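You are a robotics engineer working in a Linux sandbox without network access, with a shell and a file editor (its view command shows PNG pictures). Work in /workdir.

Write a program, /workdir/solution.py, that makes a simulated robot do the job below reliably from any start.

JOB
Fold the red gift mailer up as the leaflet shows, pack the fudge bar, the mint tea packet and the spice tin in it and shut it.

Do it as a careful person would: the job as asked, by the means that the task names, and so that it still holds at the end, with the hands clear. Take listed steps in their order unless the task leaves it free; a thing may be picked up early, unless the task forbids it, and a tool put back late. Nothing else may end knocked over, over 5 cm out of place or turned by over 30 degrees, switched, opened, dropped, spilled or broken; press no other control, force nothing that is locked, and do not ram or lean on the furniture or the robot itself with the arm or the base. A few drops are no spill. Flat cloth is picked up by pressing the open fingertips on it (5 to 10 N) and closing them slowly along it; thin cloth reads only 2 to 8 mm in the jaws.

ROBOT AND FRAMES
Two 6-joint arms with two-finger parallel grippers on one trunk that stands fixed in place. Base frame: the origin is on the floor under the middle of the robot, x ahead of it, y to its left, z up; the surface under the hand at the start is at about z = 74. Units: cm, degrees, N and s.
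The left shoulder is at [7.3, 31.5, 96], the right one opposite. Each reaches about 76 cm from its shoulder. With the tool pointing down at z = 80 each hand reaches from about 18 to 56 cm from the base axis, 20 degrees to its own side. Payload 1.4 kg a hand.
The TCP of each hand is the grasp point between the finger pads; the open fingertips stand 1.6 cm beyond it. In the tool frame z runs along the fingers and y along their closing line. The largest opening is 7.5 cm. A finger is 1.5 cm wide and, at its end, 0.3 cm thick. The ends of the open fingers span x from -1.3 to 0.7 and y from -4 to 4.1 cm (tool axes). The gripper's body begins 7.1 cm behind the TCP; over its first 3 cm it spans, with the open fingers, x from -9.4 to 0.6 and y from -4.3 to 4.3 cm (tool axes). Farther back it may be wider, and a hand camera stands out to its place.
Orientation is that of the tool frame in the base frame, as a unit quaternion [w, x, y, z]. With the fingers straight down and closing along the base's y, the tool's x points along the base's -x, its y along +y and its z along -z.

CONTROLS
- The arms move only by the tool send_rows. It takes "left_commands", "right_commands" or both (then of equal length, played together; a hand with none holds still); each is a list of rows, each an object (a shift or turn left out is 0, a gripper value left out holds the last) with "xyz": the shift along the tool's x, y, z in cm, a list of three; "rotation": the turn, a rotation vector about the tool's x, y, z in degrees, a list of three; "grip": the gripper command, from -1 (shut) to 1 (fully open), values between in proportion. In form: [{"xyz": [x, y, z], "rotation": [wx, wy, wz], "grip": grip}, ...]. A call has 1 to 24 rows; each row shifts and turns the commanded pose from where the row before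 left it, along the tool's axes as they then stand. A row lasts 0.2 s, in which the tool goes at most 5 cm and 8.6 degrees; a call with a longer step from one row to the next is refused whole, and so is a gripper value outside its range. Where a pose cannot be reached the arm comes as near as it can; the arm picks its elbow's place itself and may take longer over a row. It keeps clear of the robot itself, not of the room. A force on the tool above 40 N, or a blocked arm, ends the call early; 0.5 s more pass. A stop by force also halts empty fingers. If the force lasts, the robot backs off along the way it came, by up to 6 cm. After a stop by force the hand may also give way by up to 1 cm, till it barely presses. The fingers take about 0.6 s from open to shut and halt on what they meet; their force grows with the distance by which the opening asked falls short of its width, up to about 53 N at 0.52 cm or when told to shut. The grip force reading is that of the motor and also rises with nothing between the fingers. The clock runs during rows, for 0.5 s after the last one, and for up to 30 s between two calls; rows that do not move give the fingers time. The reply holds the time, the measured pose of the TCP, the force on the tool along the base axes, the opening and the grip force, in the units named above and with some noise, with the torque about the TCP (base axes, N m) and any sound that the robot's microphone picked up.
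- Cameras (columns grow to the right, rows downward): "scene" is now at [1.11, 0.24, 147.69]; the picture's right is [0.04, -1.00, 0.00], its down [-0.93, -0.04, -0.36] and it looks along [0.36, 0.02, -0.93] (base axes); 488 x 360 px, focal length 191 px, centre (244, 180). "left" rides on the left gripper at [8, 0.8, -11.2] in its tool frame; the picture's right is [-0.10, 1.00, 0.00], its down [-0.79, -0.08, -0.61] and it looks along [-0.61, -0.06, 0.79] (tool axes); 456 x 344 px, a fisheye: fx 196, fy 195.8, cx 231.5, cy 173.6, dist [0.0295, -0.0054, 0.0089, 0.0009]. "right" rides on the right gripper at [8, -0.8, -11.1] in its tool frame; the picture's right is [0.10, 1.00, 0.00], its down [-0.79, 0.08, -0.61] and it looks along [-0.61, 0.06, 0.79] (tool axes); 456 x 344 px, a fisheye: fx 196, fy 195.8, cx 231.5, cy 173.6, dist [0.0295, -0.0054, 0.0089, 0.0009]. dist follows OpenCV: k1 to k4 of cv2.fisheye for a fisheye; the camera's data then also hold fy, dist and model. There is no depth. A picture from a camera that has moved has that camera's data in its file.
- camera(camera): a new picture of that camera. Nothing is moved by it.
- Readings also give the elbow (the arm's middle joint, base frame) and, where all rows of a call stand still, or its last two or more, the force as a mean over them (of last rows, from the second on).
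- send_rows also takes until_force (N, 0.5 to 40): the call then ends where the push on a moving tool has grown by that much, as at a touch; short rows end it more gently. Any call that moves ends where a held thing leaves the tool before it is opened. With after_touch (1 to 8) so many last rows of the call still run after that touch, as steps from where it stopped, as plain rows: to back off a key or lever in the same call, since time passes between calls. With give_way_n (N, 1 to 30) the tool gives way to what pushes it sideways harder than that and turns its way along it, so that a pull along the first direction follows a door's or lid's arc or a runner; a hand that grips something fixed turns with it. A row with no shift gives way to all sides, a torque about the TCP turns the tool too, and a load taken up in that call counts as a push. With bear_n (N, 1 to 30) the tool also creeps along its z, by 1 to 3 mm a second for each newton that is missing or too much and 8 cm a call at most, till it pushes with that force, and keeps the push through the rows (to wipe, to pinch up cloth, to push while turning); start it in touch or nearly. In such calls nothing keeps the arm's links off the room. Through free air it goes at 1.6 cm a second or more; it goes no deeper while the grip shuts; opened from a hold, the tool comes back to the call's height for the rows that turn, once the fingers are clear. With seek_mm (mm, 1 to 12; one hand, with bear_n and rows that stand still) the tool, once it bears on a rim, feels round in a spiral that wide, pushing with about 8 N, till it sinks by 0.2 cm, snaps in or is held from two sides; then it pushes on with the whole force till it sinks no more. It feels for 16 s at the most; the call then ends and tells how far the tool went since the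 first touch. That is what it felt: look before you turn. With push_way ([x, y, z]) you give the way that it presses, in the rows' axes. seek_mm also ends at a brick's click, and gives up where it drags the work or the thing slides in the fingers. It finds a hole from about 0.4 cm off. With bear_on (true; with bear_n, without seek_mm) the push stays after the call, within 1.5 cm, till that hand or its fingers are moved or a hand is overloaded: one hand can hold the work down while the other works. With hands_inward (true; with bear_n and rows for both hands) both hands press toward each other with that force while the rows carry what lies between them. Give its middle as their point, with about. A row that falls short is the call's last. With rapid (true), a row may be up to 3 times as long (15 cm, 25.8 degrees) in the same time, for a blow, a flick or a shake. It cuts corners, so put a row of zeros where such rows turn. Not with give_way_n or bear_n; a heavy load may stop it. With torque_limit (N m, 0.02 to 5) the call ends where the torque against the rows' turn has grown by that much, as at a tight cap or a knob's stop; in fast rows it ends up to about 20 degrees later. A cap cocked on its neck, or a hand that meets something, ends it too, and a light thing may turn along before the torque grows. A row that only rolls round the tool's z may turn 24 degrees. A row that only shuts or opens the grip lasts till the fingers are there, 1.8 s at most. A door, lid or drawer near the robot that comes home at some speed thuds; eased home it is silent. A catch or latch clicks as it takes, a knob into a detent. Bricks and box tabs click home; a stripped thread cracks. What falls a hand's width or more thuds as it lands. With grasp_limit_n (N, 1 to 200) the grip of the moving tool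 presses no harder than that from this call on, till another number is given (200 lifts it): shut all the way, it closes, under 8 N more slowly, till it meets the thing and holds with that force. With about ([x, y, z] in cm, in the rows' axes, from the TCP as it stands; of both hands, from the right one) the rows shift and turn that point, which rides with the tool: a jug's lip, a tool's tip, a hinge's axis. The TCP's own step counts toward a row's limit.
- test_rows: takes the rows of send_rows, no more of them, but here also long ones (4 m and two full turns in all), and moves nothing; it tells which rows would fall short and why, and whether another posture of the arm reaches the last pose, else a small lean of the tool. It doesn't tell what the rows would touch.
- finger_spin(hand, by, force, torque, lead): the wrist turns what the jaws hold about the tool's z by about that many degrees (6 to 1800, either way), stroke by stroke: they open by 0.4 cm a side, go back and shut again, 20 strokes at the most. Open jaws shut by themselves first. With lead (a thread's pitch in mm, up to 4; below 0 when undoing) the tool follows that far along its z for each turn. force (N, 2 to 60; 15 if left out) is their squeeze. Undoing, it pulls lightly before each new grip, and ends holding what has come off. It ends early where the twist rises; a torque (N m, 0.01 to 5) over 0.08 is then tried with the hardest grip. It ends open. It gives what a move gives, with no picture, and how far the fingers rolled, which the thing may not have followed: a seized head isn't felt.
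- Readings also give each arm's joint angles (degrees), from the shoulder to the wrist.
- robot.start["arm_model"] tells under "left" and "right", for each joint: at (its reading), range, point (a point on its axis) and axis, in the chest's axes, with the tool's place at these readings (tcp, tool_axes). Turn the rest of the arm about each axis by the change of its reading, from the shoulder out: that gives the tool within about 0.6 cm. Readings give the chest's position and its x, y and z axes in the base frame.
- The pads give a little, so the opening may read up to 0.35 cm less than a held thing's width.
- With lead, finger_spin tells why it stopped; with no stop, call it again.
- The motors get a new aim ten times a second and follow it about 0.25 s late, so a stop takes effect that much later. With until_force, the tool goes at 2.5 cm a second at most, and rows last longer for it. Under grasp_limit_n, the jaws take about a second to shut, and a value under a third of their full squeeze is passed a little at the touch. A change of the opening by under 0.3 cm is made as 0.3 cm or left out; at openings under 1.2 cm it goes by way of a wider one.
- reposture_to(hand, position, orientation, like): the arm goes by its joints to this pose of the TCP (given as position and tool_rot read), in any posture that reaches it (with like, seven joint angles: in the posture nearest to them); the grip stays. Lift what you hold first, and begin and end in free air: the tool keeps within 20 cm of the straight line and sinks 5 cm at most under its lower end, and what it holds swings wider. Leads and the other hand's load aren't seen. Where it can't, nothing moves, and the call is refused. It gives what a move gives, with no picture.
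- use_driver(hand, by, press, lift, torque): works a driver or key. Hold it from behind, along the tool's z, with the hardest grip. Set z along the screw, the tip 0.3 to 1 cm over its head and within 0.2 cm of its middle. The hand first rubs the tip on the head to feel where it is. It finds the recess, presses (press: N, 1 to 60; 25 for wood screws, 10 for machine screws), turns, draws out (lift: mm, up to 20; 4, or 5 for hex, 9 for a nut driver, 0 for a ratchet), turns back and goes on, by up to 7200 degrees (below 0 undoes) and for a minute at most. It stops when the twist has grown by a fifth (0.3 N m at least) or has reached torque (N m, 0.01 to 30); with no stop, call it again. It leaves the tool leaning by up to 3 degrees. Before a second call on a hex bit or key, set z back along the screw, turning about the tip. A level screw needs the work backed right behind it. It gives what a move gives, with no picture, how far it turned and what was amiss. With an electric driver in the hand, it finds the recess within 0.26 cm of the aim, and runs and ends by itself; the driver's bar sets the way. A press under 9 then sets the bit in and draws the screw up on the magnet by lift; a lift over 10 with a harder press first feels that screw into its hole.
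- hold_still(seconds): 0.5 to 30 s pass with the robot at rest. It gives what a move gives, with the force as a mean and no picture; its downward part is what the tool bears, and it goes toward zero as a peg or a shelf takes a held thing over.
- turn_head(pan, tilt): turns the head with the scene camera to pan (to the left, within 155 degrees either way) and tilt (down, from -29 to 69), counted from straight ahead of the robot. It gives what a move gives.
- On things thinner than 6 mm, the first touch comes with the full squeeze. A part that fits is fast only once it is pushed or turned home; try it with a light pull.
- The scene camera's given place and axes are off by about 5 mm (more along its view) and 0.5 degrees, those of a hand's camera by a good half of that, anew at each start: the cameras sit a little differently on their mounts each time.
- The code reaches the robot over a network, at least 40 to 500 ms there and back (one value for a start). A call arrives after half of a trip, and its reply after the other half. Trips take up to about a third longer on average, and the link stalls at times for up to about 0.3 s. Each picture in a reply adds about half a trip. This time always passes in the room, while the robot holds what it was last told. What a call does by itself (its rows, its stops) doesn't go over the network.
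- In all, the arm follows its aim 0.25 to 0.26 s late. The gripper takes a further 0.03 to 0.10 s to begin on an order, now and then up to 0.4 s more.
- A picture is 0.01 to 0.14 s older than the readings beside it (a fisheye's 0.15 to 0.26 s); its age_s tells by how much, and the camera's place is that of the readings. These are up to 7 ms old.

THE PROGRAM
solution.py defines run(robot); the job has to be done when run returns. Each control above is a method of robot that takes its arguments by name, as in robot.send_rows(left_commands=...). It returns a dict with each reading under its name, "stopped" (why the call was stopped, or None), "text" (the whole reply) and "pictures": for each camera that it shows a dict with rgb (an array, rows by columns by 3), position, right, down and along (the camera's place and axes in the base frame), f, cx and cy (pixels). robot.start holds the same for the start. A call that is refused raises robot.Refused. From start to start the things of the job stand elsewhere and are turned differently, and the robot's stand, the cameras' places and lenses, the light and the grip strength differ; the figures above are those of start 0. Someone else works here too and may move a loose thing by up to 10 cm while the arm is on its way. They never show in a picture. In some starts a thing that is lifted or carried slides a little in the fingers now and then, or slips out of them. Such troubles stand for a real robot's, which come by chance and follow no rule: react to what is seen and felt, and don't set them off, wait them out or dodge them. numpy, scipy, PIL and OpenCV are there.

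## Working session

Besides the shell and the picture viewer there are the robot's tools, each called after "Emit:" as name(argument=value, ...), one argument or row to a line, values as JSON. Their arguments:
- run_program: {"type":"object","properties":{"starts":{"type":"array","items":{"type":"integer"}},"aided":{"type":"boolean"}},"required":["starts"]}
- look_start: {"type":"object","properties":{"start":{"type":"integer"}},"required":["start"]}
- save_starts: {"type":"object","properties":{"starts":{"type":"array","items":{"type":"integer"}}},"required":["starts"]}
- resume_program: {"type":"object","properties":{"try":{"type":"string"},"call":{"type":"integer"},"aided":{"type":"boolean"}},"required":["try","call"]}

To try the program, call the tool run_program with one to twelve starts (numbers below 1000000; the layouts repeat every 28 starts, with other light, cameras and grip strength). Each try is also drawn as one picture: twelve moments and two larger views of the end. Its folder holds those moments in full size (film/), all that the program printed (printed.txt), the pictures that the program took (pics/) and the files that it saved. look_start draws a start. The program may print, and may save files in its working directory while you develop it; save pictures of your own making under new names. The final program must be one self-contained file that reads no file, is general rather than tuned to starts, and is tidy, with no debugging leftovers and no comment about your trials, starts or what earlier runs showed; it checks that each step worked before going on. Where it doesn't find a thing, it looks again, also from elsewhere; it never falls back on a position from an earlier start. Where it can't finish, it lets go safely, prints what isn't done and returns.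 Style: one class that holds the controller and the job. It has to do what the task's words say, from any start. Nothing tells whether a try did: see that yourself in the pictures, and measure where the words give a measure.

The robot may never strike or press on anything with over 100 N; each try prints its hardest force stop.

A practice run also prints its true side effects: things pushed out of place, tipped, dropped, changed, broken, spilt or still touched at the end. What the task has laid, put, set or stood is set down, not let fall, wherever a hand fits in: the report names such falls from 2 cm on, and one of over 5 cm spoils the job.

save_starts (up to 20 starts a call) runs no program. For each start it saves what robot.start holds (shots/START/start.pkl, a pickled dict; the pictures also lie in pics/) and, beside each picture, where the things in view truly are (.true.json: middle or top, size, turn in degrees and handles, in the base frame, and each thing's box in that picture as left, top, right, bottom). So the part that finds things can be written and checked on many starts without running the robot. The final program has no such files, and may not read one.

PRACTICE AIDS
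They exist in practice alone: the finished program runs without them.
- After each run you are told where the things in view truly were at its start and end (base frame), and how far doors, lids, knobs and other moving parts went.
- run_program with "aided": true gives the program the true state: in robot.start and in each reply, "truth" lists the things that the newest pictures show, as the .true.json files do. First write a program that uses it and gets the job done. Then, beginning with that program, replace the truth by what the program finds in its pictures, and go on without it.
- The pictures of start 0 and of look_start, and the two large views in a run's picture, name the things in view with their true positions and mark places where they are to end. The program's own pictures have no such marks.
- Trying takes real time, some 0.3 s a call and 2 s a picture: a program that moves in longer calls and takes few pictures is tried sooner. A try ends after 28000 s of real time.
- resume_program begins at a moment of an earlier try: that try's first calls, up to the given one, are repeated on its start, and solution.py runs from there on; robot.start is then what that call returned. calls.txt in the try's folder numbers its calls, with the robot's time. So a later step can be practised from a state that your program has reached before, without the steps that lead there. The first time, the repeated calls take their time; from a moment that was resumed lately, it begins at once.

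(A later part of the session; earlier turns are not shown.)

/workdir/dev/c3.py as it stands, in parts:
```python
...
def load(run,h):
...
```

```bash
cd /workdir; cat src/40_fold.py; cat dev/dbg.py; cat solution.py; cat res.sh last.sh dev/build.sh dev/exp.py
```

```text
    # ---------------------------------------------------------------- holding and lifting panels

    def hold(self, hand, x, y, rot, grip=-1, force=21., above=8.):
        """Pins the mailer to the table with the fingertips, no harder than the soft arm can bear."""
        self.travel(hand, dict(at=(x, y, above), rot=rot), offset=NOSE, grip=grip)
        p, tool, points, axes = self.chain(hand, self.goal[hand])
        levers = cross(axes, p + tool @ NOSE - above * UP - points)
        force = min(force, 11.3 / np.linalg.norm(levers.T @ (levers[:, 2] * (1 / STIFFNESS + GIVE))))
        self.work(hand, dict(at=(x, y, 1.2)), dict(at=(x, y, .3), pace=.5), dict(push=(0, 0, -force)), offset=NOSE)
        self.pinned[hand] = -force * UP, NOSE
        self.log(f'hold {force:.0f}', hand, NOSE)

    def unhold(self, hand, above=8.):
        self.pinned.pop(hand, None)
        x, y, _ = self.local(hand, NOSE)
        self.work(hand, dict(at=(x, y, .5)), dict(at=(x, y, above)), offset=NOSE)

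    def wait(self, seconds):
        self.reading = self.robot.hold_still(seconds=seconds)

    def seat(self, hand, edge, outward, rot, offset, force):
        """Sets a fingertip on the table and presses it on a flat panel's edge, to lift that by friction."""
        start = edge + .9 * outward
        self.travel(hand, dict(at=start + [0, 0, 5], rot=rot), offset=offset, grip=1)
        self.work(hand, dict(at=start + [0, 0, .8]), dict(at=start, pace=.4), dict(push=(0, 0, -5), rows=2),
                  dict(at=edge, push=-3 * outward - 4 * UP, rows=3), dict(push=-force * outward - 6 * UP, rows=3),
                  dict(push=-force * outward, rows=2), offset=offset)
        self.log('seated', hand, offset)

    def hook_stop(self, edge, axes, side, moment, reach, depth, tilt):
        """Where a finger goes to bear on the far edge of a panel that turns about x: on its pad, or, steeper, its tip.

        side is 1 for a panel behind its crease and -1 for one in front, reach its length and tilt the pad's lean.
        """
        along = side * axes[:, 1]
        slope = np.degrees(np.arctan2(along[2], side * along[1])) % 360
        if 85 - tilt < slope < 300:
            return dict(at=edge - depth * along, push=moment / (reach - depth) * axes[:, 2], pace=1.2)
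        down, rise = np.array([0, -side * np.tan(np.radians(tilt)), -1]), np.radians(tilt + 10)
        force = moment / reach / np.sin(np.radians(slope) + rise)
        return dict(at=edge + down * np.clip(edge[2] - .1, 0, depth), pace=1,
                    push=min(force, 7) * np.array([0, -side * np.cos(rise), np.sin(rise)]))

    # ---------------------------------------------------------------- front and back walls

    def wing_stop(self, back, load=1., tip=0., moment=22.):
        """The stop that holds the back wall at an angle by the root of a wing, with the base tipped forward."""
        edge, axes = bent('lid', (9.9, 22.85, 0), back=back, lid=self.angle('lid') + 9 * load)
        pivot, tipped = np.array([0, -5.65, 0]), about((1, 0, 0), tip)
        stop = self.hook_stop(pivot + tipped @ (edge - pivot), tipped @ axes, 1, moment * load, 17.4, 2, 5)
        return dict(stop, rot=about(UP, -np.interp(stop['at'][1], (10, 21), (0, 20))) @ aim(0, 40, 5))

    def hook_wing(self, hand):
        stop = self.wing_stop(self.angle('back'), 0)
        behind = stop['at'] + [.8, 2, 0]
        self.travel(hand, dict(at=behind + [6, -1, 3], rot=stop['rot']), offset=FAR_PAD, grip=1)
        self.work(hand, dict(at=behind, pace=1.2), stop, offset=FAR_PAD)

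    def leave_wing(self, hand, stops):
        """Lets the lid back along some stops, and draws the hand off to the side."""
        stops = [dict(stop, push=(0, 0, 0), pace=2) for stop in stops]
        last = stops[-1]['at']
        self.work(hand, *stops, dict(at=last + [1, 1.5, 0]), dict(at=last + [9, 1.5, 3]), offset=FAR_PAD)

    def crease_back(self, hand, force=6.):
        """Lifts the lid by friction on a wing's edge, so that its creases keep a bend."""
        self.hold(OTHER[hand], 0, -2.5, aim(0, 35))
        self.look()
        edge, outward = np.array([10.2, 22.66, 0]), heading(70.3)
        self.seat(hand, edge, outward, about(UP, -20) @ aim(0, 40, 5), FAR_PAD, force)
        path = [bent('lid', edge, back=angle, lid=.4 * angle) for angle in (2, 5, 9, 14, 20, 26, 32, 38)]
        self.work(hand, *[dict(at=at, push=-force * axes @ outward + axes[:, 2], pace=.7) for at, axes in path], offset=FAR_PAD)
        self.log('lifted', hand, FAR_PAD)
        self.wait(3)
        at = self.local(hand, FAR_PAD)
        self.work(hand, dict(at=at + [0, 1, 0]), dict(at=at + [4, 2, 0]), dict(at=at + [12, 0, 2]), offset=FAR_PAD)
        self.look()
        self.unhold(OTHER[hand])

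    def crease_front(self, hand):
        """Pins the front wall and tips the rest of the blank up, so that the front crease keeps a bend."""
        self.hold(OTHER[hand], 0, -7.8, aim(0, 25))
        self.look()
        back = self.angle('back')
        self.hook_wing(hand)
        self.work(hand, self.wing_stop(back + 8, .5), *[self.wing_stop(back + 16, 1, tip, 16) for tip in range(0, 46, 9)],
                  offset=FAR_PAD)
        self.log('tipped', hand, FAR_PAD)
        self.wait(4)
        self.work(hand, self.wing_stop(back + 8, .5, 25, 16), offset=FAR_PAD)
        self.unhold(OTHER[hand])
        self.leave_wing(hand, [self.wing_stop(back, 0, tip) for tip in (15, 7, 0)])
        self.log('down', hand, FAR_PAD)

    def front_stop(self, angle, moment=22.):
        edge, axes = bent('front', (4, -12.95, 0), front=angle)
        return self.hook_stop(edge, axes, -1, moment, 7.3, 1.7, 12)

    def fold_front(self, hand, target):
        """Sweeps the front wall well past upright, since it springs back."""
        self.hold(OTHER[hand], 4, 3.6, aim(0, 35, 8))
        self.look()
        start = self.angle('front')
        first = self.front_stop(start)['at']
        self.travel(hand, dict(at=first + [0, -1.8, 6], rot=aim(0, 25, -12)), offset=NEAR_PAD, grip=1)
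        self.work(hand, dict(at=first + [0, -1.8, 0], pace=1), dict(at=first, pace=.6),
                  *[self.front_stop(angle) for angle in np.linspace(start + 5, target, 14)], offset=NEAR_PAD)
        self.log('over', hand, NEAR_PAD)
        self.wait(8)
        self.log('held', hand, NEAR_PAD)
        stops = [self.front_stop(angle, 0) for angle in np.linspace(target, 55, 6)]
        self.work(hand, *stops, dict(at=stops[-1]['at'] + [3, -1, 7]), dict(at=(20, -10, 14)), offset=NEAR_PAD)
        self.look()
        self.unhold(OTHER[hand], 10)

    def sweep_wing(self, hand, target):
        start = self.angle('back')
        self.hook_wing(hand)
        self.work(hand, self.wing_stop(start + 6, .5), *[self.wing_stop(angle) for angle in np.linspace(start + 14, target, 10)],
                  offset=FAR_PAD)
        self.log('swept', hand, FAR_PAD)

    def raise_back(self, hand, target=72):
        """Sweeps the back wall up by a wing, as far as the lid keeps clear of a hand on the base."""
        self.hold(OTHER[hand], 4, -1.5, aim(0, 35), above=10)
        self.look()
        self.sweep_wing(hand, target)
        self.wait(3)
        self.leave_wing(hand, [self.wing_stop(angle, 0) for angle in np.linspace(target, .5 * target, 6)])
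        self.look()
        self.unhold(OTHER[hand], 10)

    def back_stop(self, angle, moment=24.):
        at, axes = bent('back', (7, 11.7, -.3), back=angle)
        return dict(at=at, push=moment / 6 * axes[:, 2], pace=1)

    def fold_back(self, hand, target=158):
        """Sweeps the back wall over by a wing, then slides down onto the wall itself and presses it nearly flat."""
        self.hold(OTHER[hand], 20.6, 0, aim(-90), grip=.2, force=26)
        self.look()
        self.sweep_wing(hand, 130)
        at, axes = bent('lid', (7, 19, -.3), back=132, lid=self.angle('lid') + 9)
        self.work(hand, dict(self.wing_stop(130), pad=NOSE), dict(at=at, push=1.8 * axes[:, 2], pace=1), self.back_stop(134),
                  offset=FAR_PAD)
        self.log('slid', hand, NOSE)
        self.work(hand, *[self.back_stop(angle) for angle in np.linspace(140, target, 4)], offset=NOSE)
        self.log('over', hand, NOSE)
        self.wait(8)
        self.look()
        stops = [dict(self.back_stop(angle, 0), rot=aim(0, 45, lean)) for angle, lean in ((145, 5), (130, 8), (115, 15))]
        self.work(hand, *stops, dict(self.back_stop(115), at=stops[-1]['at'] + [4, 0, 0], push=(0, 0, 0)), offset=NOSE)
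        self.log('back', hand, NOSE)
        self.work(hand, dict(at=(17, 5, 7)), dict(at=(22, 3, 10), rot=aim(0, 40)), offset=NOSE)
        self.look()
        self.unhold(OTHER[hand], 10)

    # ---------------------------------------------------------------- ears and sides

    def take_front(self, hand, force=14.):
        """Holds the mailer by its front wall, upright and pressed on the table."""
        rot, y = aim(0, 38, -3), bent('front', (0, -11.5, 0), front=self.angle('front'))[0][1]
        self.travel(hand, dict(at=(18, y, 14), rot=rot), dict(at=(4, y, 9.5), rot=rot), grip=.2)
        self.work(hand, dict(at=(3.2, y, 4.2), pace=1.2), dict(at=(3.2, -5.9, 4.2), pace=.5))
        self.set_grip(hand, -1, grasp_limit_n=200)
        self.work(hand, dict(push=(0, 0, -force)))
        self.pinned[hand] = -force * UP, TIP
        self.log(f"front held {self.reading[hand + '_gripper_width']}", hand)

    def leave_front(self, hand):
        self.pinned.pop(hand)
        x, y, z = self.local(hand)
        self.work(hand, dict(at=(x, y, z)))
        self.set_grip(hand, .2)
        self.work(hand, dict(at=(x + 1, y - .5, 9.5)), dict(at=(18, y, 14)))

    def ear_stop(self, wall, angle, force=1.8):
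        """The finger bears low on the ear, where it hardly bends the wall back."""
        side, height = -1 if wall == 'front' else 1, np.interp(angle, (60, 130), (2.5, 1.1))
        at, axes = bent(wall + '_ear', (12.9, side * (5.65 + height), -.6), **{wall: self.angle(wall), wall + '_ear': angle})
        yaw = np.interp(angle, (60, 150), (0, -24) if wall == 'back' else (0, -6))
        return dict(at=at, rot=about(UP, yaw) @ aim(-90, 60), push=force * (axes[:, 2] - .3 * UP), pace=1)

    def fold_ear(self, hand, wall, target=150):
        """Pokes an ear round, well into the box, since it springs back."""
        start = self.angle(f'{hand} {wall} ear')
        first = self.ear_stop(wall, start - 22, 0)
        self.travel(hand, dict(first, at=first['at'] + [7, 0, 3]), grip=-1)
        self.work(hand, dict(first, pace=1.5), *[self.ear_stop(wall, angle) for angle in np.linspace(start, target, 11)])
        self.log('over', hand)
        self.wait(6)
        self.log('held', hand)
        stops = [dict(self.ear_stop(wall, angle, 0), pace=2) for angle in np.linspace(target - 20, 75, 4)]
        self.work(hand, *stops, dict(at=stops[-1]['at'] + [9, 0, 3]))
        self.log('left', hand)

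    def crease_side(self, hand, force=7., y=-3.):
        """Lifts a side's far edge by friction, slips the finger under it and bends the outer crease."""
        def stop(outer, bend, depth, lean, along, across):
            at, axes = bent('inner', (24.2, y, .1), outer=outer, top=bend, inner=bend)
            return dict(at=at, push=across * axes[:, 2] - along * axes[:, 0], pace=.6, rot=aim(-90, lean, -outer / 5),
                        pad=np.array([.1, -3.75, 1.6 - depth]))

        first = stop(0, 0, 0, 9, 0, 0)
        self.seat(hand, np.array([24.2, y, 0]), np.array([1, 0, 0]), first['rot'], first['pad'], force)
        self.work(hand, *[stop(0, bend, 0, 9, force, 1.8) for bend in (2, 5, 8, 11)], offset=first['pad'])
        self.log('lifted', hand, first['pad'])
        stops = [stop(3, 11, 1, 25, .6 * force, 1.5), stop(12, 8, 2.2, 40, 1, 1), stop(30, 6, 2.5, 40, 0, 1), stop(52, 6, 2.5, 20, 0, 1)]
        last=first
        for s in stops:
            self.work(hand, s, offset=last['pad']); last=s
            self.log('wedge', hand, s['pad'])
        self.wait(3)
        self.work(hand, *[dict(stop(outer, 0, 2.5, 40, 0, 0), pace=2) for outer in (35, 12)], offset=stops[-1]['pad'])
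        self.work(hand, dict(at=self.local(hand) + [6, 0, 3]))

    def straighten_back(self, hand):
        """Pushes the back wall upright again, where its crease's friction keeps it."""
        rot, behind = about(UP, 8) @ aim(-90, 60), bent('back', (0, 19.5, -2), back=self.angle('back'))[0][1]
        self.travel(hand, dict(at=(17, behind, 6), rot=rot), grip=-1)
        self.work(hand, dict(at=(7.3, behind, 4.5), pace=2), dict(at=(7.3, 6.2, 4.5), push=(0, -2, 0), pace=.7))
        self.log('straight', hand)
        self.work(hand, dict(at=(7.3, 8.3, 4.5)), dict(at=(17, 8.3, 6)))

    def roll_side(self, hand, y=-2.3):
        """Raises an outer wall, then rolls its inner wall over between the fingers and squeezes it home."""
        def under(outer, radius):
            at, axes = bent('outer', (9.33 + radius, y, -.2), outer=outer)
            return dict(at=at, push=14 / radius * axes[:, 2], pace=.9)

        def over(roll, top, radius, lean, width=0.):
            way, face = heading(90 + roll)[[0, 2, 1]], heading(roll)[[0, 2, 1]]
            at = np.array([9.33, y, 7.45]) + .68 * heading(90 + top)[[0, 2, 1]] + radius * way + CARD / 2 * face
            width = max(width, (9.55 - at[0]) / np.cos(np.radians(lean)))
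            return dict(at=at, rot=aim(-90, lean, -21), pad=np.array([0, width / 2, 1.6]), pace=.7,
                        push=-face * np.interp(roll, (10, 35), (2, 15 / (radius + .6))) * [roll < 90, 0, 1])

        self.travel(hand, dict(at=(29, y, 3), rot=aim(-90, 55, -20)), grip=-1)
        self.work(hand, dict(at=(24, y, 1.3)), dict(at=(19, y, 1.3), pace=1.5))
        self.log('under', hand)
        self.work(hand, *[under(*stage) for stage in ((25, 8), (38, 6.5), (50, 6), (62, 6), (75, 6), (87, 6.5))])
        self.log('up', hand)
        last = TIP
        for stage in ((8, 0, 1.5, 55, 3), (35, 20, 1.6, 50, 3.5), (55, 38, 1.6, 42, 3.5), (75, 55, 1.6, 32, 3.5), (100, 75, 1.7, 20), (120, 85, 2.2, 12), (135, 88, 3.5, 8), (155, 88, 4.5, 3), (170, 88, 4.5, 0)):
            stop = over(*stage)
            self.work(hand, stop, offset=last)
            last = stop['pad']
            self.log(f"{stage[0]} {self.reading[hand + '_gripper_width']}", hand, last)
        self.work(hand, dict(at=(9, y, 2.2), pace=.5))
        self.set_grip(hand, -1, grasp_limit_n=20)
        self.log(f"shut {self.reading[hand + '_gripper_width']}", hand)
import sys,os,pickle,glob,time,copy,traceback,importlib
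import sol
from sol import *
from PIL import Image
np.set_printoptions(precision=2,suppress=True,linewidth=200)
TN={'front wall':'front','back wall':'back','lid':'lid','tuck flap':'flap'}
for h in HANDS: TN.update({f'{h} front ear':f'{h} front ear',f'{h} back ear':f'{h} back ear',f'{h} lid wing':f'{h} wing',f'{h} outer wall':f'{h} outer',f'{h} wall top':f'{h} top',f'{h} inner wall':f'{h} inner'})
SHORT={n:''.join(w[0] for w in n.split()) if ' ' in n else n for n in NAMES}
STATIC=('robot','panel_map','edge_points','edge_normals','edge_panels','moved_by')
def overlay(j,view,x=None,scale=2):
    x=j.x if x is None else x
    im=cv2.resize(view['rgb'],None,fx=scale,fy=scale,interpolation=cv2.INTER_CUBIC)
    pts,pan,px,n,sil=j.visible_edges(view,x,*j.unfold(x)[:2])
    for p,s in zip(px,sil): cv2.circle(im,tuple(int(v) for v in (p+.5)*scale),1,(0,255,0) if s else (0,255,255),-1)
    cs,_=cv2.findContours(cv2.resize(view['clear'],None,fx=scale,fy=scale),cv2.RETR_LIST,cv2.CHAIN_APPROX_SIMPLE); cv2.drawContours(im,cs,-1,(60,60,255),1)
    return im
class Spy:
    def __init__(s,robot): s.r=robot; s.start=robot.start; s.Refused=robot.Refused; s.n=0; s.job=None; s.truth={}; s.marks=[]; s.see(robot.start)
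    def see(s,r):
        for t in r.get('truth') or []:
            n=t['name'].replace('red gift mailer','').strip() or 'box'; s.truth[TN.get(n,n)]=dict(t,n=s.n)
    def __getattr__(s,k):
        f=getattr(s.r,k)
        def g(**kw):
            r=f(**kw); s.n+=1; s.see(r); s.last=r
            for key in r:
                if not key.startswith(('left_','right_','chest','head','text','truth','time','stopped','pictures','taken')) and 'allow a turn' not in key and 'stops so far' not in key: print('NOTE',s.n,key,str(r[key])[:200])
            for l in r['text'].split(chr(10)):
                if any(w in l.lower() for w in ('click','sound','thud','heard','crack','snap')): print('SOUND',s.n,l[:160])
            if r.get('stopped'): print('STOP',s.n,r['stopped'])
            return r
        return g
class Dev(MailerJob):
    def __init__(s,robot):
        spy=Spy(robot)
        if robot.start.get('time',1)>0.01 or 'arm_model' not in robot.start:
            src=pickle.load(open('/workdir/dev/resume.pkl','rb')); s.pinned={}; s.__dict__.update(src['state']); spy.n=src['n']; spy.truth=src['truth']; spy.see(robot.start); s.robot=spy; s.build_model()
            if 'left_position' in robot.start: assert np.abs(np.array(robot.start['right_position'])-s.reading['right_position']).max()<1.5,'wrong resume state'
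        else: MailerJob.__init__(s,spy)
    def mark(s,name):
        st={k:v for k,v in s.__dict__.items() if k not in STATIC}; st['reading']={k:v for k,v in s.reading.items() if k!='pictures'}
        pickle.dump(dict(state=st,n=s.robot.n,truth=s.robot.truth),open(f'm_{name}.pkl','wb')); print(f'== {name} call {s.robot.n} t={s.reading["time"]}')
    def shoot(s,c):
        v=MailerJob.shoot(s,c); n=f'p{s.robot.n:03d}_{c}'; Image.fromarray(v['rgb']).save(n+'.png')
        pickle.dump(dict(view={k:w for k,w in v.items() if k not in('light','red','redness','clear')},x=s.x.copy(),cov=s.cov.copy(),truth=copy.deepcopy(s.robot.truth),n=s.robot.n),open(n+'.pkl','wb')); return v
    def play(s,routes,**kw):
        MailerJob.play(s,routes,**kw)
        for h,rows in routes.items():
            q=s.read_joints(h); c=s.solve(h,*s.commanded[h],q)[0]
            with open('track.pkl','ab') as f: pickle.dump(dict(h=h,n=s.robot.n,goal=s.goal[h],true=s.joints(h),q=q,cmd=c,way=s.last_way[h],F=s.force[h],qs=np.array([r[0] for r in rows]),z=s.point(h)[2]),f)
    def log(s,tag='',hand=None,offset=TIP): s.show(tag,hand,np.asarray(offset)*[1,SIDE[hand] if hand else 1,1])
    def peek(s,*cams):
        for c in cams: s.shoot(c)
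    def sync(s):
        x=s.true_state(); s.x[6:22]=x[6:22]; s.x[3:5]=x[3:5]*(np.hypot(*x[3:5])>.03); s.x[2]=x[2]*(np.hypot(*x[3:5])>.03)
        if not hasattr(s,'bias'): s.bias=s.x[[0,1,5]]-x[[0,1,5]]; s.bias[2]=(s.bias[2]+np.pi)%(2*np.pi)-np.pi
        s.x[[0,1,5]]=x[[0,1,5]]+s.bias
    def look(s,*a,**k): s.peek('scene'); s.sync(); s.log('look')
    def true_state(s):
        from scipy.optimize import least_squares
        T={k:t for k,t in s.robot.truth.items() if t['n']==s.robot.n}; T['box']=s.robot.truth['box']; x=getattr(s,'tx',s.x).copy(); t=T['box']; x[:2]=t['centre'][:2]; x[5]=np.radians(t['yaw']); x[2:5]=0
        for k in CREASE:
            if k in T and 'now' in T[k]: x[CREASE[k]]=np.radians(T[k]['now'])
        def res(d):
            y=x.copy(); y[:22]+=d; R,S,_=s.unfold(y); o=[d[:6]*[1,1,.1,1,1,10],[d[CREASE[k]]*(100 if k in T else .05) for k in CREASE]]
            for i,n in enumerate(NAMES):
                k='box' if i==0 else n
                if k in T:
                    P=np.array(PANELS[n][3]); o.append(R[i]@np.r_[(P.min(0)+P.max(0))/2,.15]+S[i]-T[k]['centre'])
            return np.concatenate(o)
        x[:22]+=least_squares(res,np.zeros(22),loss='soft_l1',f_scale=.2,max_nfev=15).x; s.tx=x; kids={k:[n for i,n in enumerate(NAMES) if s.moved_by[i,NAMES.index(k)]] for k in CREASE}
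        s.stale={k for k in CREASE if not any(n in T for n in kids[k])}; return x
    def show(s,tag='',hand=None,offset=TIP):
        T=s.robot.truth; t=T.get('box'); f=lambda v:','.join('%.1f'%a for a in v); o,B=s.frame(); out=f'{s.robot.n} {tag}'
        if hand:
            p,R=s.chain(hand,s.goal[hand])[:2]; out+=f" d {f((p+R@offset-o)@B)} at {f((s.point(hand,offset)-o)@B)} F {','.join('%.0f'%a for a in np.array(s.reading[hand+'_wrist_force'])@B)}"
        if t: x=np.degrees(s.true_state()); out+=f" | {f(t['centre'])} {t['yaw']:.0f} t{t['tilt']} "+' '.join(f"{SHORT[k]}={x[CREASE[k]]:.0f}{'?' if k in s.stale else ''}" for k in CREASE if abs(x[CREASE[k]])>1.5)
        print(out)
def main(robot,f,cls=Dev):
    so=sys.stdout; sys.stdout=open('out.txt','w',buffering=1); j=None
    try: j=cls(robot); f(j)
    except Exception: print(traceback.format_exc(limit=-4).replace("    ","").replace("^","").replace("~","")[-420:])
    finally:
        if j: j.mark('end')
        sys.stdout=so
def offline(start=0):
    class R: pass
    r=R(); r.start=pickle.load(open(f'/workdir/shots/{start}/start.pkl','rb')); return MailerJob(r)
def loadview(j,f):
    d=pickle.load(open(f,'rb')); j.x=d['x']; j.cov=d['cov']; return j.develop(d['view']),d
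import sys; sys.path.insert(0,'/workdir/dev')
from exp import *
def job(j):
    h='right'; rot=aim(-90,0,-21)
    j.travel(h,dict(at=(3,-2,9),rot=aim(-60,25,-10)),grip=1); j.peek('right')
    j.travel(h,dict(at=(9,-2,11),rot=rot),grip=-1)
    j.work(h,dict(at=(8.9,-1,7.9),pace=.6))
    for f in (4,8,12,17,22,28):
        j.work(h,dict(at=(8.9,-1,7.8),push=(0,0,-f))); j.log(f,h)
    j.work(h,dict(at=(9,-1,8)),dict(at=(9,-2.3,11))); j.look()
def run(robot): main(robot,job)
#!/bin/bash
# usage: res.sh run mark : choose the state for resume_program
cp /workdir/runs/$1/m_$2.pkl /workdir/dev/resume.pkl; python3 -c "
import pickle; print('$1 call',pickle.load(open('/workdir/dev/resume.pkl','rb'))['n'])"
#!/bin/bash
# usage: last.sh [cols scale [glob]] : prints out.txt of all runs of the newest call
n=$(ls /workdir/runs | tail -1 | cut -c1-3)
for d in /workdir/runs/${n}_*; do cd $d; echo "# $(basename $d)"; cut -c1-${W:-220} out.txt | tail -${T:-70}; grep -A30 Traceback printed.txt; done
[ -n "$1" ] && python3 /workdir/dev/mont.py $1 $2 ${3:-p[0-9]*.png}
#!/bin/bash
cat /workdir/src/[0-9]*.py > /workdir/dev/sol.py
from dbg import *
def trial(j,h,tag,*a,**k):
    try: return trial1(j,h,tag,*a,**k)
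    except Trouble as e: print(tag,e)
def trial1(j,h,tag,e,n,rot,off,N,names,grip=1,top=1.6,lead=1.2,step=.3,press=1):
    e=np.array([*e,0.]); n=np.array([*n,0.]); off=np.array(off); T=j.robot.truth
    j.travel(h,dict(at=e+lead*n+[0,0,4],rot=rot),offset=off,grip=grip)
    j.work(h,dict(at=e+lead*n+[0,0,1]),dict(at=e+lead*n+[0,0,-.4],pace=.5),offset=off); z0=j.local(h,off)[2]
    j.work(h,dict(at=e+[0,0,z0-.15]),dict(push=-N*n+[0,0,-2]),dict(push=-N*n+[0,0,-press],rows=3),dict(push=-N*n+[0,0,-1.5]),offset=off,pace=.4); p=j.local(h,off); out=f'{tag} z0 {z0:.2f} edge {(p-e)@n:.2f} z {p[2]:.2f}:'
    for z in np.arange(step,top+.01,step):
        j.work(h,dict(at=p+[0,0,z],push=-N*n),offset=off); q=j.local(h,off)
        out+=f' [{(q-p)@n:.1f} {q[2]-p[2]:.1f} '+'/'.join('%.0f'%T[k]['now'] for k in names)+']'
        if (q-p)@n<-1.2: break
    j.work(h,dict(at=q+[0,0,.3]),dict(at=e+2*n+[0,0,q[2]+.5]),dict(at=e+2*n+[0,0,4]),offset=off)
    print(out,'rest','/'.join('%.0f'%T[k]['now'] for k in names),T['box']['centre'],T['box']['yaw']); return sum(T[k]['now'] for k in names)
```

View /workdir/runs/055_start12/p184_right.png

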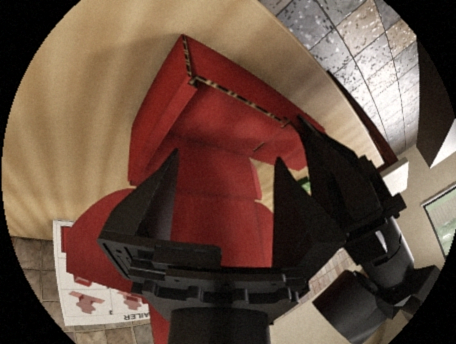

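View /workdir/runs/055_start12/p194_scene.png

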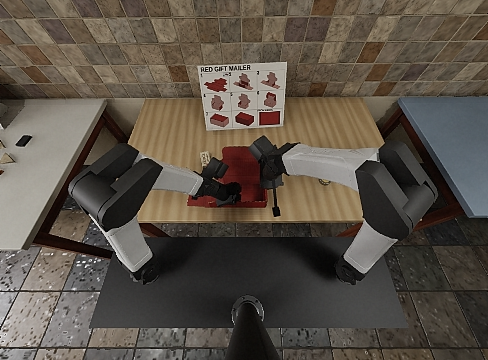

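```bash
cd /workdir; cat dev/dry.py dev/clr.py dev/mont.py; for r in 052 053 054 055; do cat runs/${r}_start12/out.txt | cut -c1-200; done; ls runs/055_start12
```

```text
# dry run: ideal arms, reports clearances for each play() call
from clr import *
class Dry(MailerJob):
    def __init__(s,start=12):
        class R: pass
        r=R(); r.start=pickle.load(open(f'/workdir/shots/{start}/start.pkl','rb')); s.ready=False; MailerJob.__init__(s,r); s.ready=True
        s.width={h:7.5 for h in HANDS}; s.cq=dict(s.goal); s.tag=''; s.D=[]; s.quiet=True; s.state=None; s.ignore=()
        s.park(*HANDS); s.quiet=False
    def joints(s,h): return s.goal[h] if s.ready else MailerJob.joints(s,h)
    def read_joints(s,h): return s.goal[h] if s.ready else MailerJob.read_joints(s,h)
    def look(s,*a,**k): pass
    def wait(s,t): pass
    def log(s,tag='',*a):
        if not s.quiet: print('  --',tag)
    def send(s,poses,**k):
        for h,r in poses[-1].items():
            if r[2] is not None: s.width[h]=3.75*(r[2]+1)
    def snap(s,tag=''): s.D.append(picture(s,{h:hand_parts(s,h,s.goal[h],s.width[h]) for h in HANDS},tag))
    def play(s,routes,**k):
        n=max(len(r) for r in routes.values()); worst={}
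        def note(kind,P,Q,lim,i):
            for a,A in P.items():
                for b,B in Q.items():
                    if np.any(A.min(0)-B.max(0)>lim) or np.any(B.min(0)-A.max(0)>lim): continue
                    d=gjk(A,B); key=f'{kind}{a}/{SHORT.get(b,b)}'
                    if d<lim:
                        w=worst.setdefault(key,[d,i,i]); w[0]=min(w[0],d); w[2]=i
        for i in range(n):
            for h,rows in routes.items():
                q,g,F,off=rows[min(i,len(rows)-1)]; p,R=s.command(h,q,F,off); s.cq[h],miss=s.solve(h,p,R,q)
                if g is not None: s.width[h]=3.75*(g+1)
                L=s.arms[h]['limits']; m=np.degrees(np.minimum(s.cq[h]-L[:,0],L[:,1]-s.cq[h]))
                if m.min()<3: w=worst.setdefault(f'{h[0]}:limit J{m.argmin()+1}',[m.min(),i,i]); w[2]=i
                dev=np.linalg.norm(p-s.chain(h,q)[0])
                if dev>13.2: w=worst.setdefault(f'{h[0]}:deviation',[dev,i,i]); w[2]=i
            if s.quiet or (i%2 and i<n-1): continue
            if s.state: s.state(i/(max(n-1,1)))
            A={h:hand_parts(s,h,s.goal[h],s.width[h]) for h in HANDS}; C={h:hand_parts(s,h,s.cq[h],s.width[h]) for h in HANDS}
            note('LR ',A['left'],A['right'],1.5,i); note('CMD ',C['left'],C['right'],3,i); P=panels(s)
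            for h in routes:
                if h in s.pinned and len(routes)>1: continue
                note(h[0]+':',{k:v for k,v in A[h].items() if k[0]!='f' or k=='fore'},{**P,**TAB},1,i); note(h[0]+':cmd ',C[h],{'plat':TAB['plat']},3.5,i)
                note(h[0]+':',{k:v for k,v in A[h].items() if k in('f+','f-')},{k:v for k,v in P.items() if SHORT[k] not in s.ignore and (v[:,2].max()>TABLE+.5)},.5,i)
        if not s.quiet: print(f"{'+'.join(h[0] for h in routes)} {n}:",'; '.join(f'{k} {d:.1f}@{a}-{b}' for k,(d,a,b) in sorted(worst.items(),key=lambda t:t[1][0])[:7]))
# offline clearance checks and drawings
from dbg import *
from scipy.spatial import ConvexHull
def gjk(A,B):
    # distance between convex point sets (Frank-Wolfe with exact small solves)
    from scipy.optimize import nnls
    D=(A[:,None]-B[None]).reshape(-1,3); M=np.vstack([D.T,1e3*np.ones(len(D))]); w,_=nnls(M,np.array([0,0,0,1e3])); return np.linalg.norm(D.T@w/w.sum())
def hand_parts(j,h,q,width):
    p,R,pts,ax=j.chain(h,q); P={n:p+H@R.T for n,H in zip(['f+','f-','rail','motor','cam'],j.hand_hulls(width))}
    ball=np.array([v for v in np.vstack([np.eye(3),-np.eye(3),unit(np.array([(a,b,c) for a in(-1,1) for b in(-1,1) for c in(-1,1)]))])])
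    C=pts[5]+ax[5]*((pts[4]-pts[5])@ax[5]); d=ax[4]*np.sign((ax[4]*[1,1,0])@(C-pts[0])+ax[4][2]*5); u=unit(np.cross(d,ax[2])); w=np.cross(d,u)
    ring=np.array([np.cos(a)*u+np.sin(a)*w for a in np.arange(8)*np.pi/4])
    P['j5']=np.vstack([C+3*d+3.3*ring,C+9.3*d+3.3*ring]); E=pts[3]+ax[3]*((C-pts[3])@ax[3]); P['wrist']=np.vstack([E+4.5*ball,C+3.6*ball])
    P['fore']=np.vstack([pts[2]+ax[3]*((C-pts[2])@ax[3])+4.8*ball,E+4.5*ball]); return P
def panels(j,x=None):
    rots,shifts,_=j.unfold(j.x if x is None else x)
    return {n:np.array([(a,b,z) for a,b in PANELS[n][3] for z in(0,CARD)])@rots[i].T+shifts[i] for i,n in enumerate(NAMES)}
def near(P,Q,lim=1.5):
    o=[]
    for a,A in P.items():
        for b,B in Q.items():
            if np.any(A.min(0)-B.max(0)>lim) or np.any(B.min(0)-A.max(0)>lim): continue
            d=gjk(A,B)
            if d<lim: o.append((d,a,SHORT.get(b,b)))
    return ' '.join(f'{a}/{b}:{d:.1f}' for d,a,b in sorted(o)[:7])
def setbox(j,x=38,y=0,yaw=-90,**ang):
    j.x[:]=0; j.x[:2]=x,y; j.x[5]=np.radians(yaw); inv={v:k for k,v in SHORT.items()}
    for k,v in ang.items(): j.x[CREASE[inv[k]]]=np.radians(v)
def pose(j,h,at,rot,offset=TIP):
    s=j.placed(h,dict(at=at,rot=rot)); return j.posture(h,s['at'],s['rot'],np.asarray(offset)*[1,SIDE[h],1])
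TAB={'table':np.array([(x,y,z) for x in(15,90) for y in(-70,70) for z in(70,74)],float),'plat':np.array([(x,y,z) for x in(-10,15) for y in(-40,40) for z in(86,91)],float)}
def check(j,tag,hands,lim=1.2,draw=None):
    # hands: {hand:(at,rot,offset,width[,push])}
    parts={}; cmd={}; out=tag
    for h,(at,rot,off,w,*push) in hands.items():
        q=pose(j,h,at,rot,off)
        if q is None: out+=f' | {h} UNREACH'; continue
        parts[h]=cmd[h]=hand_parts(j,h,q,w); out+=f' | {h[0]} q{np.degrees(q[2:]).round().astype(int).tolist()} '+near(parts[h],{**panels(j),**TAB},lim)
        if push:
            p,R,pts,ax=j.chain(h,q); F=j.placed(h,dict(push=push[0]))['push']; t=cross(ax,p+R@(np.array(off)*[1,SIDE[h],1])-pts)@F; qc=q+t*(1/STIFFNESS+GIVE); cmd[h]=hand_parts(j,h,qc,w)
            L=j.arms[h]['limits']
            if np.any(qc<L[:,0]) or np.any(qc>L[:,1]): out+=f' LIMIT{np.degrees(qc).round().astype(int).tolist()}'
            n=near(cmd[h],{'plat':TAB['plat']},2); out+=' cmd:'+n if n else ''
    if len(parts)==2: out+=' | LR '+near(parts['left'],parts['right'],2.5)[:40]+' | cmd '+near(cmd['left'],cmd['right'],2.5)[:40]
    print(out)
    if draw is not None: draw.append(picture(j,parts,tag))
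def picture(j,parts,tag='',sc=7):
    o,B=j.frame(); ims=[]
    for ax,(u,v,cy) in enumerate((((1,0,0),(0,0,1),.85),((0,1,0),(0,0,1),.85),((1,0,0),(0,1,0),.55))):
        im=np.full((300,380,3),255,np.uint8); M=B@np.array([u,v],float).T
        f=lambda P:np.round(((P-o)@M)*[sc,-sc]+[190,300*cy]).astype(np.int32)
        for n,P in panels(j).items(): cv2.polylines(im,[cv2.convexHull(f(P))],True,(220,0,0),1,cv2.LINE_AA)
        for h,ps in parts.items():
            for n,P in ps.items(): cv2.polylines(im,[cv2.convexHull(f(P))],True,(0,130,0) if h=='left' else (0,0,220),1,cv2.LINE_AA)
        cv2.putText(im,tag if ax==0 else '',(3,12),0,.45,(0,0,0)); ims.append(im)
    return np.hstack(ims)
def save(draw): Image.fromarray(np.vstack(draw)).save('/workdir/v/a.png')
import sys
from PIL import Image, ImageDraw
def mont(files,out,cols=3,scale=1.0):
    ims=[Image.open(f).convert('RGB') for f in files]
    w=int(max(i.width for i in ims)*scale); h=int(max(i.height for i in ims)*scale)
    W=Image.new('RGB',(w*cols,h*((len(ims)+cols-1)//cols)))
    for k,(f,i) in enumerate(zip(files,ims)):
        i=i.resize((int(i.width*scale),int(i.height*scale)),Image.LANCZOS); ImageDraw.Draw(i).text((3,3),f.split('/')[-1],fill=(255,255,0)); W.paste(i,((k%cols)*w,(k//cols)*h))
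    W.save(out)
if __name__=='__main__': mont(sys.argv[3:],'/workdir/v/a.png',int(sys.argv[1]),float(sys.argv[2]))
137 seated d 24.2,-3.0,-0.0 at 24.2,-2.9,0.2 F 7,-7,5 | 37.1,1.5,74.2 -91 t0 front=87 back=87 lbe=-29 rfe=95 rbe=96
138 lifted d 23.7,-3.0,2.8 at 23.8,-2.9,2.8 F 7,-1,-3 | 37.2,1.5,74.2 -91 t0 front=87 back=87 lbe=-29 rfe=95 rbe=96 ro=2 rt=8 ri=8
139 wedge d 23.5,-3.0,3.6 at 24.2,-3.0,3.5 F 4,3,0 | 37.2,1.5,74.2 -91 t0 front=87 back=87 lbe=-29 rfe=95 rbe=96 rt=9 ri=9
140 wedge d 23.2,-3.0,5.1 at 25.0,-3.0,4.6 F 3,0,4 | 37.2,1.5,74.2 -91 t0 front=87 back=87 lbe=-29 rfe=95 rbe=96 rt=9 ri=9
141 wedge d 21.4,-3.0,8.8 at 22.4,-2.9,8.7 F 4,5,-0 | 37.2,1.6,74.2 -91 t0 front=87 back=87 lbe=-30 rfe=95 rbe=96 rt=15 ri=42
142 wedge d 17.3,-3.0,12.6 at 16.8,-2.7,12.7 F 0,-1,-4 | 37.2,1.6,74.2 -91 t0 front=88 back=87 lbe=-30 rfe=95 rbe=96 rt=-2 ri=25
146 look | 37.2,1.6,74.2 -91 t0 front=88 back=87 lbe=-30 rfe=95 rbe=96? rt=-2 ri=18
== h call 146 t=357.6
148 under d 19.0,-2.3,1.3 at 19.2,-2.3,1.2 F 2,4,-5 | 37.2,1.6,74.2 -91 t0 front=88 back=87 lbe=-30 rfe=95 rbe=96 ro=5 rt=5 ri=37
149 up d 10.0,-2.3,6.6 at 9.8,-2.1,6.9 F 2,2,-4 | 37.2,1.7,74.2 -91 t0 front=88 back=87 lbe=-29 rfe=95 rbe=96 ro=84 ri=25
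150 8 2.97 d 9.3,-2.3,9.6 at 9.3,-2.1,9.8 F -1,0,-4 | 37.2,1.7,74.2 -91 t0 front=88 back=87 lbe=-29 rfe=95 rbe=96 ro=85 ri=25
151 35 3.58 d 8.3,-2.3,9.5 at 7.9,-2.4,9.6 F 3,-0,-3 | 37.2,1.7,74.2 -91 t0 front=88 back=87 lbe=-29? rfe=95 rbe=96 ro=90 rt=6 ri=35
152 55 3.58 d 7.7,-2.3,9.0 at 7.5,-2.4,9.1 F 3,-0,-0 | 37.2,1.7,74.1 -91 t0 front=88 back=87 lbe=-29? rfe=95 rbe=96 ro=91 rt=12 ri=50
153 75 3.61 d 7.3,-2.3,8.4 at 7.1,-2.4,8.4 F 1,1,1 | 37.2,1.7,74.1 -91 t0 front=88 back=87 lbe=-29? rfe=95 rbe=96 ro=90 rt=32 ri=58
154 100 2.74 d 7.0,-2.3,7.5 at 7.1,-2.5,7.1 F 3,-4,6 | 37.2,1.7,74.1 -91 t0 front=88 back=87 lbe=-29? rfe=95 rbe=96 ro=90 rt=77 ri=56
155 120 3.05 d 6.7,-2.3,6.5 at 6.6,-2.6,6.2 F 3,-3,2 | 37.2,1.7,74.2 -91 t0 front=88 back=87 lbe=-29? rfe=91 rbe=91 ro=88 rt=84 ri=52
156 135 3.36 d 6.1,-2.3,5.1 at 5.9,-2.5,5.0 F 4,-4,3 | 37.2,1.7,74.2 -91 t0 front=88 back=87 lbe=-29? rfe=90 rbe=90 ro=89 rt=92 ri=53
157 155 2.77 d 6.6,-2.3,3.5 at 6.3,-2.3,3.6 F 4,-4,3 | 37.2,1.7,74.1 -91 t0 front=88 back=87 lbe=-30 rfe=89 rbe=89 ro=89 rt=98 ri=60
158 170 2.18 d 7.7,-2.3,3.1 at 7.0,-2.2,3.4 F 7,-4,3 | 37.2,1.7,74.2 -91 t0 front=88 back=87 lbe=-30 rfe=89 rbe=89 ro=89 rt=96 ri=67
160 shut 2.16 d 9.0,-2.3,2.2 at 8.0,-2.2,3.4 F -1,-4,14 | 37.2,1.7,74.1 -91 t0 front=88 back=87 lbe=-30 rfe=89 rbe=89 ro=89 rt=95 ri=69
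161 look | 37.2,1.7,74.1 -91 t0 front=88 back=87 lbe=-30 rfe=89 rbe=89 ro=89 rt=95 ri=69
== i call 161 t=382.2
164 look | 37.2,1.7,74.2 -91 t0 front=88 back=87 lbe=-30 rfe=89 rbe=89 ro=89 rt=98 ri=64
166 look | 37.2,1.7,74.2 -91 t0 front=88 back=87 lbe=-30? rfe=89 rbe=89 ro=50 rt=57 ri=38
== end call 166 t=388.2
163 28 2.13 26.1 d 9.1,-2.3,2.2 at 8.1,-2.2,3.4 F -0,-3,13 | 37.2,1.7,74.1 -91 t0 front=88 back=87 lbe=-30 rfe=89 rbe=89 ro=89 rt=94 ri=70
165 36 2.1 30.8 d 9.1,-2.3,2.2 at 8.1,-2.2,3.4 F 0,-2,14 | 37.2,1.7,74.1 -91 t0 front=88 back=87 lbe=-30 rfe=89 rbe=89 ro=89 rt=92 ri=72
167 44 2.02 40.6 d 9.1,-2.3,2.2 at 8.2,-2.2,3.4 F 0,-2,14 | 37.2,1.7,74.1 -91 t0 front=88 back=87 lbe=-30 rfe=89 rbe=89 ro=89 rt=90 ri=75
169 200 1.93 49.9 d 9.1,-2.3,2.2 at 8.2,-2.2,3.4 F 1,-3,13 | 37.2,1.7,74.1 -91 t0 front=88 back=87 lbe=-30 rfe=89 rbe=89 ro=89 rt=87 ri=80
== j call 169 t=396.1
172 look | 37.2,1.7,74.2 -91 t0 front=88 back=87 lbe=-30 rfe=89 rbe=89 ro=89 rt=90 ri=75
174 look | 37.2,1.7,74.2 -91 t0 front=88 back=87 lbe=-30? rfe=89 rbe=89 ro=50 rt=55 ri=45
== end call 175 t=401.4
163 3.28 1.1 d 9.1,-2.3,2.2 at 8.2,-1.9,2.5 F -3,-1,4 | 37.2,1.7,74.2 -91 t0 front=88 back=87 lbe=-30 rfe=89 rbe=89? ro=89 rt=97 ri=66
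164 3.28 0.4 d 8.0,-2.3,1.2 at 7.5,-1.8,1.5 F 5,-3,2 | 37.2,1.7,74.2 -91 t0 front=88 back=87 lbe=-30 rfe=89 rbe=89? ro=89 rt=98 ri=63
166 12 2.86 8.3 d 8.0,-2.3,1.2 at 7.7,-1.8,1.4 F 4,-3,4 | 37.2,1.7,74.2 -91 t0 front=88 back=87 lbe=-30 rfe=90 rbe=89? ro=89 rt=95 ri=69
167 2.86 8.0 d 8.1,-2.3,1.2 at 7.8,-1.7,1.4 F -0,-0,2 | 37.2,1.7,74.2 -91 t0 front=88 back=87 lbe=-30 rfe=89 rbe=89? ro=89 rt=95 ri=69
169 20 2.3 13.8 d 8.1,-2.3,1.2 at 7.9,-1.8,1.4 F 2,-2,3 | 37.2,1.7,74.1 -91 t0 front=88 back=87 lbe=-30 rfe=90 rbe=89? ro=90 rt=80 ri=88
170 1.93 8.9 d 8.3,-2.3,1.2 at 8.1,-1.8,1.5 F -4,4,-1 | 37.2,1.7,74.2 -91 t0 front=88 back=87 lbe=-30 rfe=90 rbe=89? ro=89 rt=76 ri=95
172 30 0.87 26.4 d 8.3,-2.3,1.2 at 8.6,-1.8,1.4 F -4,3,-2 | 37.2,1.7,74.2 -91 t0 front=88 back=87 lbe=-30 rfe=89 rbe=89? ro=90 rt=72 ri=109
173 0.87 26.8 d 9.1,-2.3,1.2 at 8.7,-1.8,1.5 F -6,2,-1 | 37.2,1.7,74.2 -91 t0 front=88 back=87 lbe=-30 rfe=89 rbe=89? ro=90 rt=71 ri=109
174 1.04 30.3 d 9.1,-2.3,1.2 at 8.9,-1.8,1.5 F -13,4,-1 | 37.1,1.3,74.3 -91 t1 front=88 back=87 lbe=-29 rfe=89 rbe=89? ro=90 rt=69 ri=110
175 1.54 30.9 d 9.0,-2.3,1.2 at 9.0,-1.7,1.5 F -13,2,-0 | 37.1,1.1,74.4 -90 t1 front=88 back=87 lbe=-30 rfe=90 rbe=89? ro=90 rt=64 ri=111
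176 0.87 26.6 d 8.7,-2.3,1.2 at 9.2,-1.8,1.3 F 5,-3,2 | 37.1,1.1,74.1 -90 t0 front=88 back=87 lbe=-30 rfe=90 rbe=89? ro=90 rt=72 ri=108
== j call 176 t=402.8
179 look | 37.1,1.1,74.2 -90 t0 front=88 back=87 lbe=-29 rfe=90 rbe=89? ro=90 rt=76 ri=103
181 look | 37.1,1.1,74.2 -90 t0 front=88 back=87 lbe=-30 rfe=90 rbe=89? ro=90 rt=77 ri=103
== end call 182 t=408.4
187 4 d 8.9,-1.0,7.8 at 9.1,-1.0,8.1 F 1,-2,9 | 37.1,1.1,74.1 -90 t0 front=88 back=83 lbe=-30 rfe=90 rbe=89? ro=90 rt=77 ri=102
188 8 d 8.9,-1.0,7.8 at 9.0,-1.1,8.0 F 0,-1,13 | 37.1,1.1,74.1 -90 t0 front=88 back=83 lbe=-29 rfe=90 rbe=89? ro=90 rt=78 ri=101
189 12 d 8.9,-1.0,7.8 at 9.0,-1.2,7.9 F -1,-1,17 | 37.1,1.1,74.1 -90 t0 front=88 back=83 lbe=-29 rfe=90 rbe=89? ro=90 rt=80 ri=100
NOTE 190 heard click, click
SOUND 190 heard: click, click
190 17 d 8.9,-1.0,7.8 at 9.0,-1.2,7.8 F -1,-1,20 | 37.1,1.1,74.1 -90 t0 front=88 back=83 lbe=-29 rfe=90 rbe=89? ro=90 rt=80 ri=99
191 22 d 8.9,-1.0,7.8 at 9.1,-1.5,7.6 F -0,-2,25 | 37.1,1.1,74.1 -90 t0 front=88 back=88 lbe=-29 rfe=90 rbe=89? ro=90 rt=80 ri=99
192 28 d 8.9,-1.0,7.8 at 9.3,-1.8,7.2 F 1,-2,30 | 37.1,1.1,74.1 -90 t0 front=88 back=88 lbe=-29 rfe=90 rbe=89? ro=90 rt=80 ri=99
194 look | 37.0,1.1,74.2 -90 t0 front=88 back=88 lbe=-30 rfe=90 rbe=89? ro=90 rt=80 ri=99
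== end call 194 t=425.1
calls.txt
film
film.png
m_end.pkl
out.txt
p184_right.pkl
p184_right.png
p194_scene.pkl
p194_scene.png
pics
printed.txt
solution.py
track.pkl
```

```bash
cd /workdir; ls v runs | head -120; cat shots/12/pics/000_scene.true.json | python3 -c "
import json,sys
d=json.load(sys.stdin)
for t in (d if isinstance(d,list) else d.get('things',d)): print(json.dumps(t)[:330])"
```

```text
runs:
003_start0
004_start0
005_start9
006_start12
007_start12
008_start12
009_start12
010_start12
011_start12
012_start12
013_start12
014_start12
014_start20
015_start18
016_start18
017_start18
017_start23
017_start7
018_start18
019_start18
020_start18
021_start12
022_start12
023_start12
024_start12
025_start12
026_start12
027_start12
028_start12
029_start12
030_start12
031_start12
032_start12
033_start12
034_start12
035_start12
036_start12
037_start12
038_start12
039_start12
040_start12
041_start12
042_start12
043_start12
044_start12
045_start12
046_start12
047_start12
048_start12
049_start12
050_start12
051_start12
052_start12
053_start12
054_start12
055_start12

v:
a.png
b.png
c.png
mosaic.png
{"name": "red gift mailer", "centre": [42.2, 1.8, 74.1], "size": [18.6, 11.3, 0.3], "yaw": -96.0, "tilt": 0, "foot_top_z": [74.0, 74.3], "box": [213, 212, 256, 236]}
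{"name": "fudge bar", "centre": [56.1, 19.9, 74.9], "size": [8.5, 4.2, 1.8], "yaw": 15.0, "tilt": 0, "foot_top_z": [74.0, 75.8], "box": [192, 191, 203, 208]}
{"name": "red gift mailer inside", "top": [42.6, 1.8, 74.3], "size": [14.2, 8.6], "yaw": -96.0}
{"name": "mint tea packet", "centre": [46.1, 33.8, 74.9], "size": [7.0, 4.8, 1.8], "yaw": 78.0, "tilt": 0, "foot_top_z": [74.0, 75.8], "box": [154, 213, 174, 226]}
{"name": "spice tin", "centre": [44.4, -36.0, 74.9], "size": [5.4, 5.4, 1.8], "yaw": -123.0, "tilt": 0, "foot_top_z": [74.0, 75.8], "box": [311, 207, 324, 219]}
{"name": "red gift mailer right front ear", "centre": [31.9, -8.7, 74.1], "handles": [[32.1, -10.7, 74.1]], "moves": "turns", "axis": [-0.99, 0.1, 0.0], "pivot": [32.0, -6.2, 74.1], "now": -0.0, "shut_open": [90.0, 0.0], "box": [256, 237, 269, 253]}
{"name": "red gift mailer right wall top", "centre": [40.5, -15.1, 74.1], "moves": "turns", "axis": [-0.99, 0.1, 0.0], "pivot": [40.5, -14.7, 74.1], "now": 0.0, "shut_open": [90.0, 0.0], "box": [272, 214, 275, 237]}
{"name": "red gift mailer right outer wall", "centre": [40.9, -11.1, 74.1], "moves": "turns", "axis": [-0.99, 0.1, 0.0], "pivot": [41.3, -7.5, 74.1], "now": -0.0, "shut_open": [90.0, 0.0], "box": [256, 213, 274, 237]}
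{"name": "red gift mailer right inner wall", "centre": [40.1, -19.0, 74.1], "handles": [[39.8, -21.8, 74.1]], "moves": "turns", "axis": [-0.99, 0.1, 0.0], "pivot": [40.4, -15.4, 74.1], "now": 0.0, "shut_open": [90.0, 0.0], "box": [274, 214, 292, 237]}
{"name": "red gift mailer front wall", "centre": [33.0, 2.8, 74.1], "moves": "turns", "axis": [0.1, 0.99, 0.0], "pivot": [36.6, 2.4, 74.1], "now": -0.0, "shut_open": [90.0, 0.0], "box": [211, 235, 256, 254]}
{"name": "red gift mailer right back ear", "centre": [50.1, -10.6, 74.1], "handles": [[49.6, -12.5, 74.1]], "moves": "turns", "axis": [-0.99, 0.1, 0.0], "pivot": [50.6, -8.1, 74.1], "now": 0.0, "shut_open": [90.0, 0.0], "box": [256, 200, 262, 213]}
{"name": "red gift mailer back wall", "centre": [51.5, 0.8, 74.1], "moves": "turns", "axis": [-0.1, -0.99, 0.0], "pivot": [47.8, 1.2, 74.1], "now": -0.0, "shut_open": [90.0, 0.0], "box": [217, 199, 256, 213]}
{"name": "red gift mailer left front ear", "centre": [34.3, 14.2, 74.1], "handles": [[34.9, 16.1, 74.1]], "moves": "turns", "axis": [0.99, -0.1, 0.0], "pivot": [33.8, 11.7, 74.1], "now": -0.0, "shut_open": [90.0, 0.0], "box": [199, 235, 214, 252]}
{"name": "red gift mailer right lid wing", "centre": [59.4, -11.0, 74.1], "handles": [[60.1, -13.9, 74.1]], "moves": "turns", "axis": [-0.99, 0.1, 0.0], "pivot": [59.6, -8.3, 74.1], "now": 0.0, "shut_open": [90.0, 0.0], "box": [254, 184, 266, 200]}
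{"name": "red gift mailer left outer wall", "centre": [43.6, 14.7, 74.1], "moves": "turns", "axis": [0.99, -0.1, 0.0], "pivot": [43.2, 11.1, 74.1], "now": -0.0, "shut_open": [90.0, 0.0], "box": [196, 211, 216, 235]}
{"name": "red gift mailer lid", "centre": [60.6, -0.1, 74.1], "moves": "turns", "axis": [-0.1, -0.99, 0.0], "pivot": [55.1, 0.5, 74.1], "now": -0.0, "shut_open": [90.0, 0.0], "box": [221, 182, 254, 200]}
```

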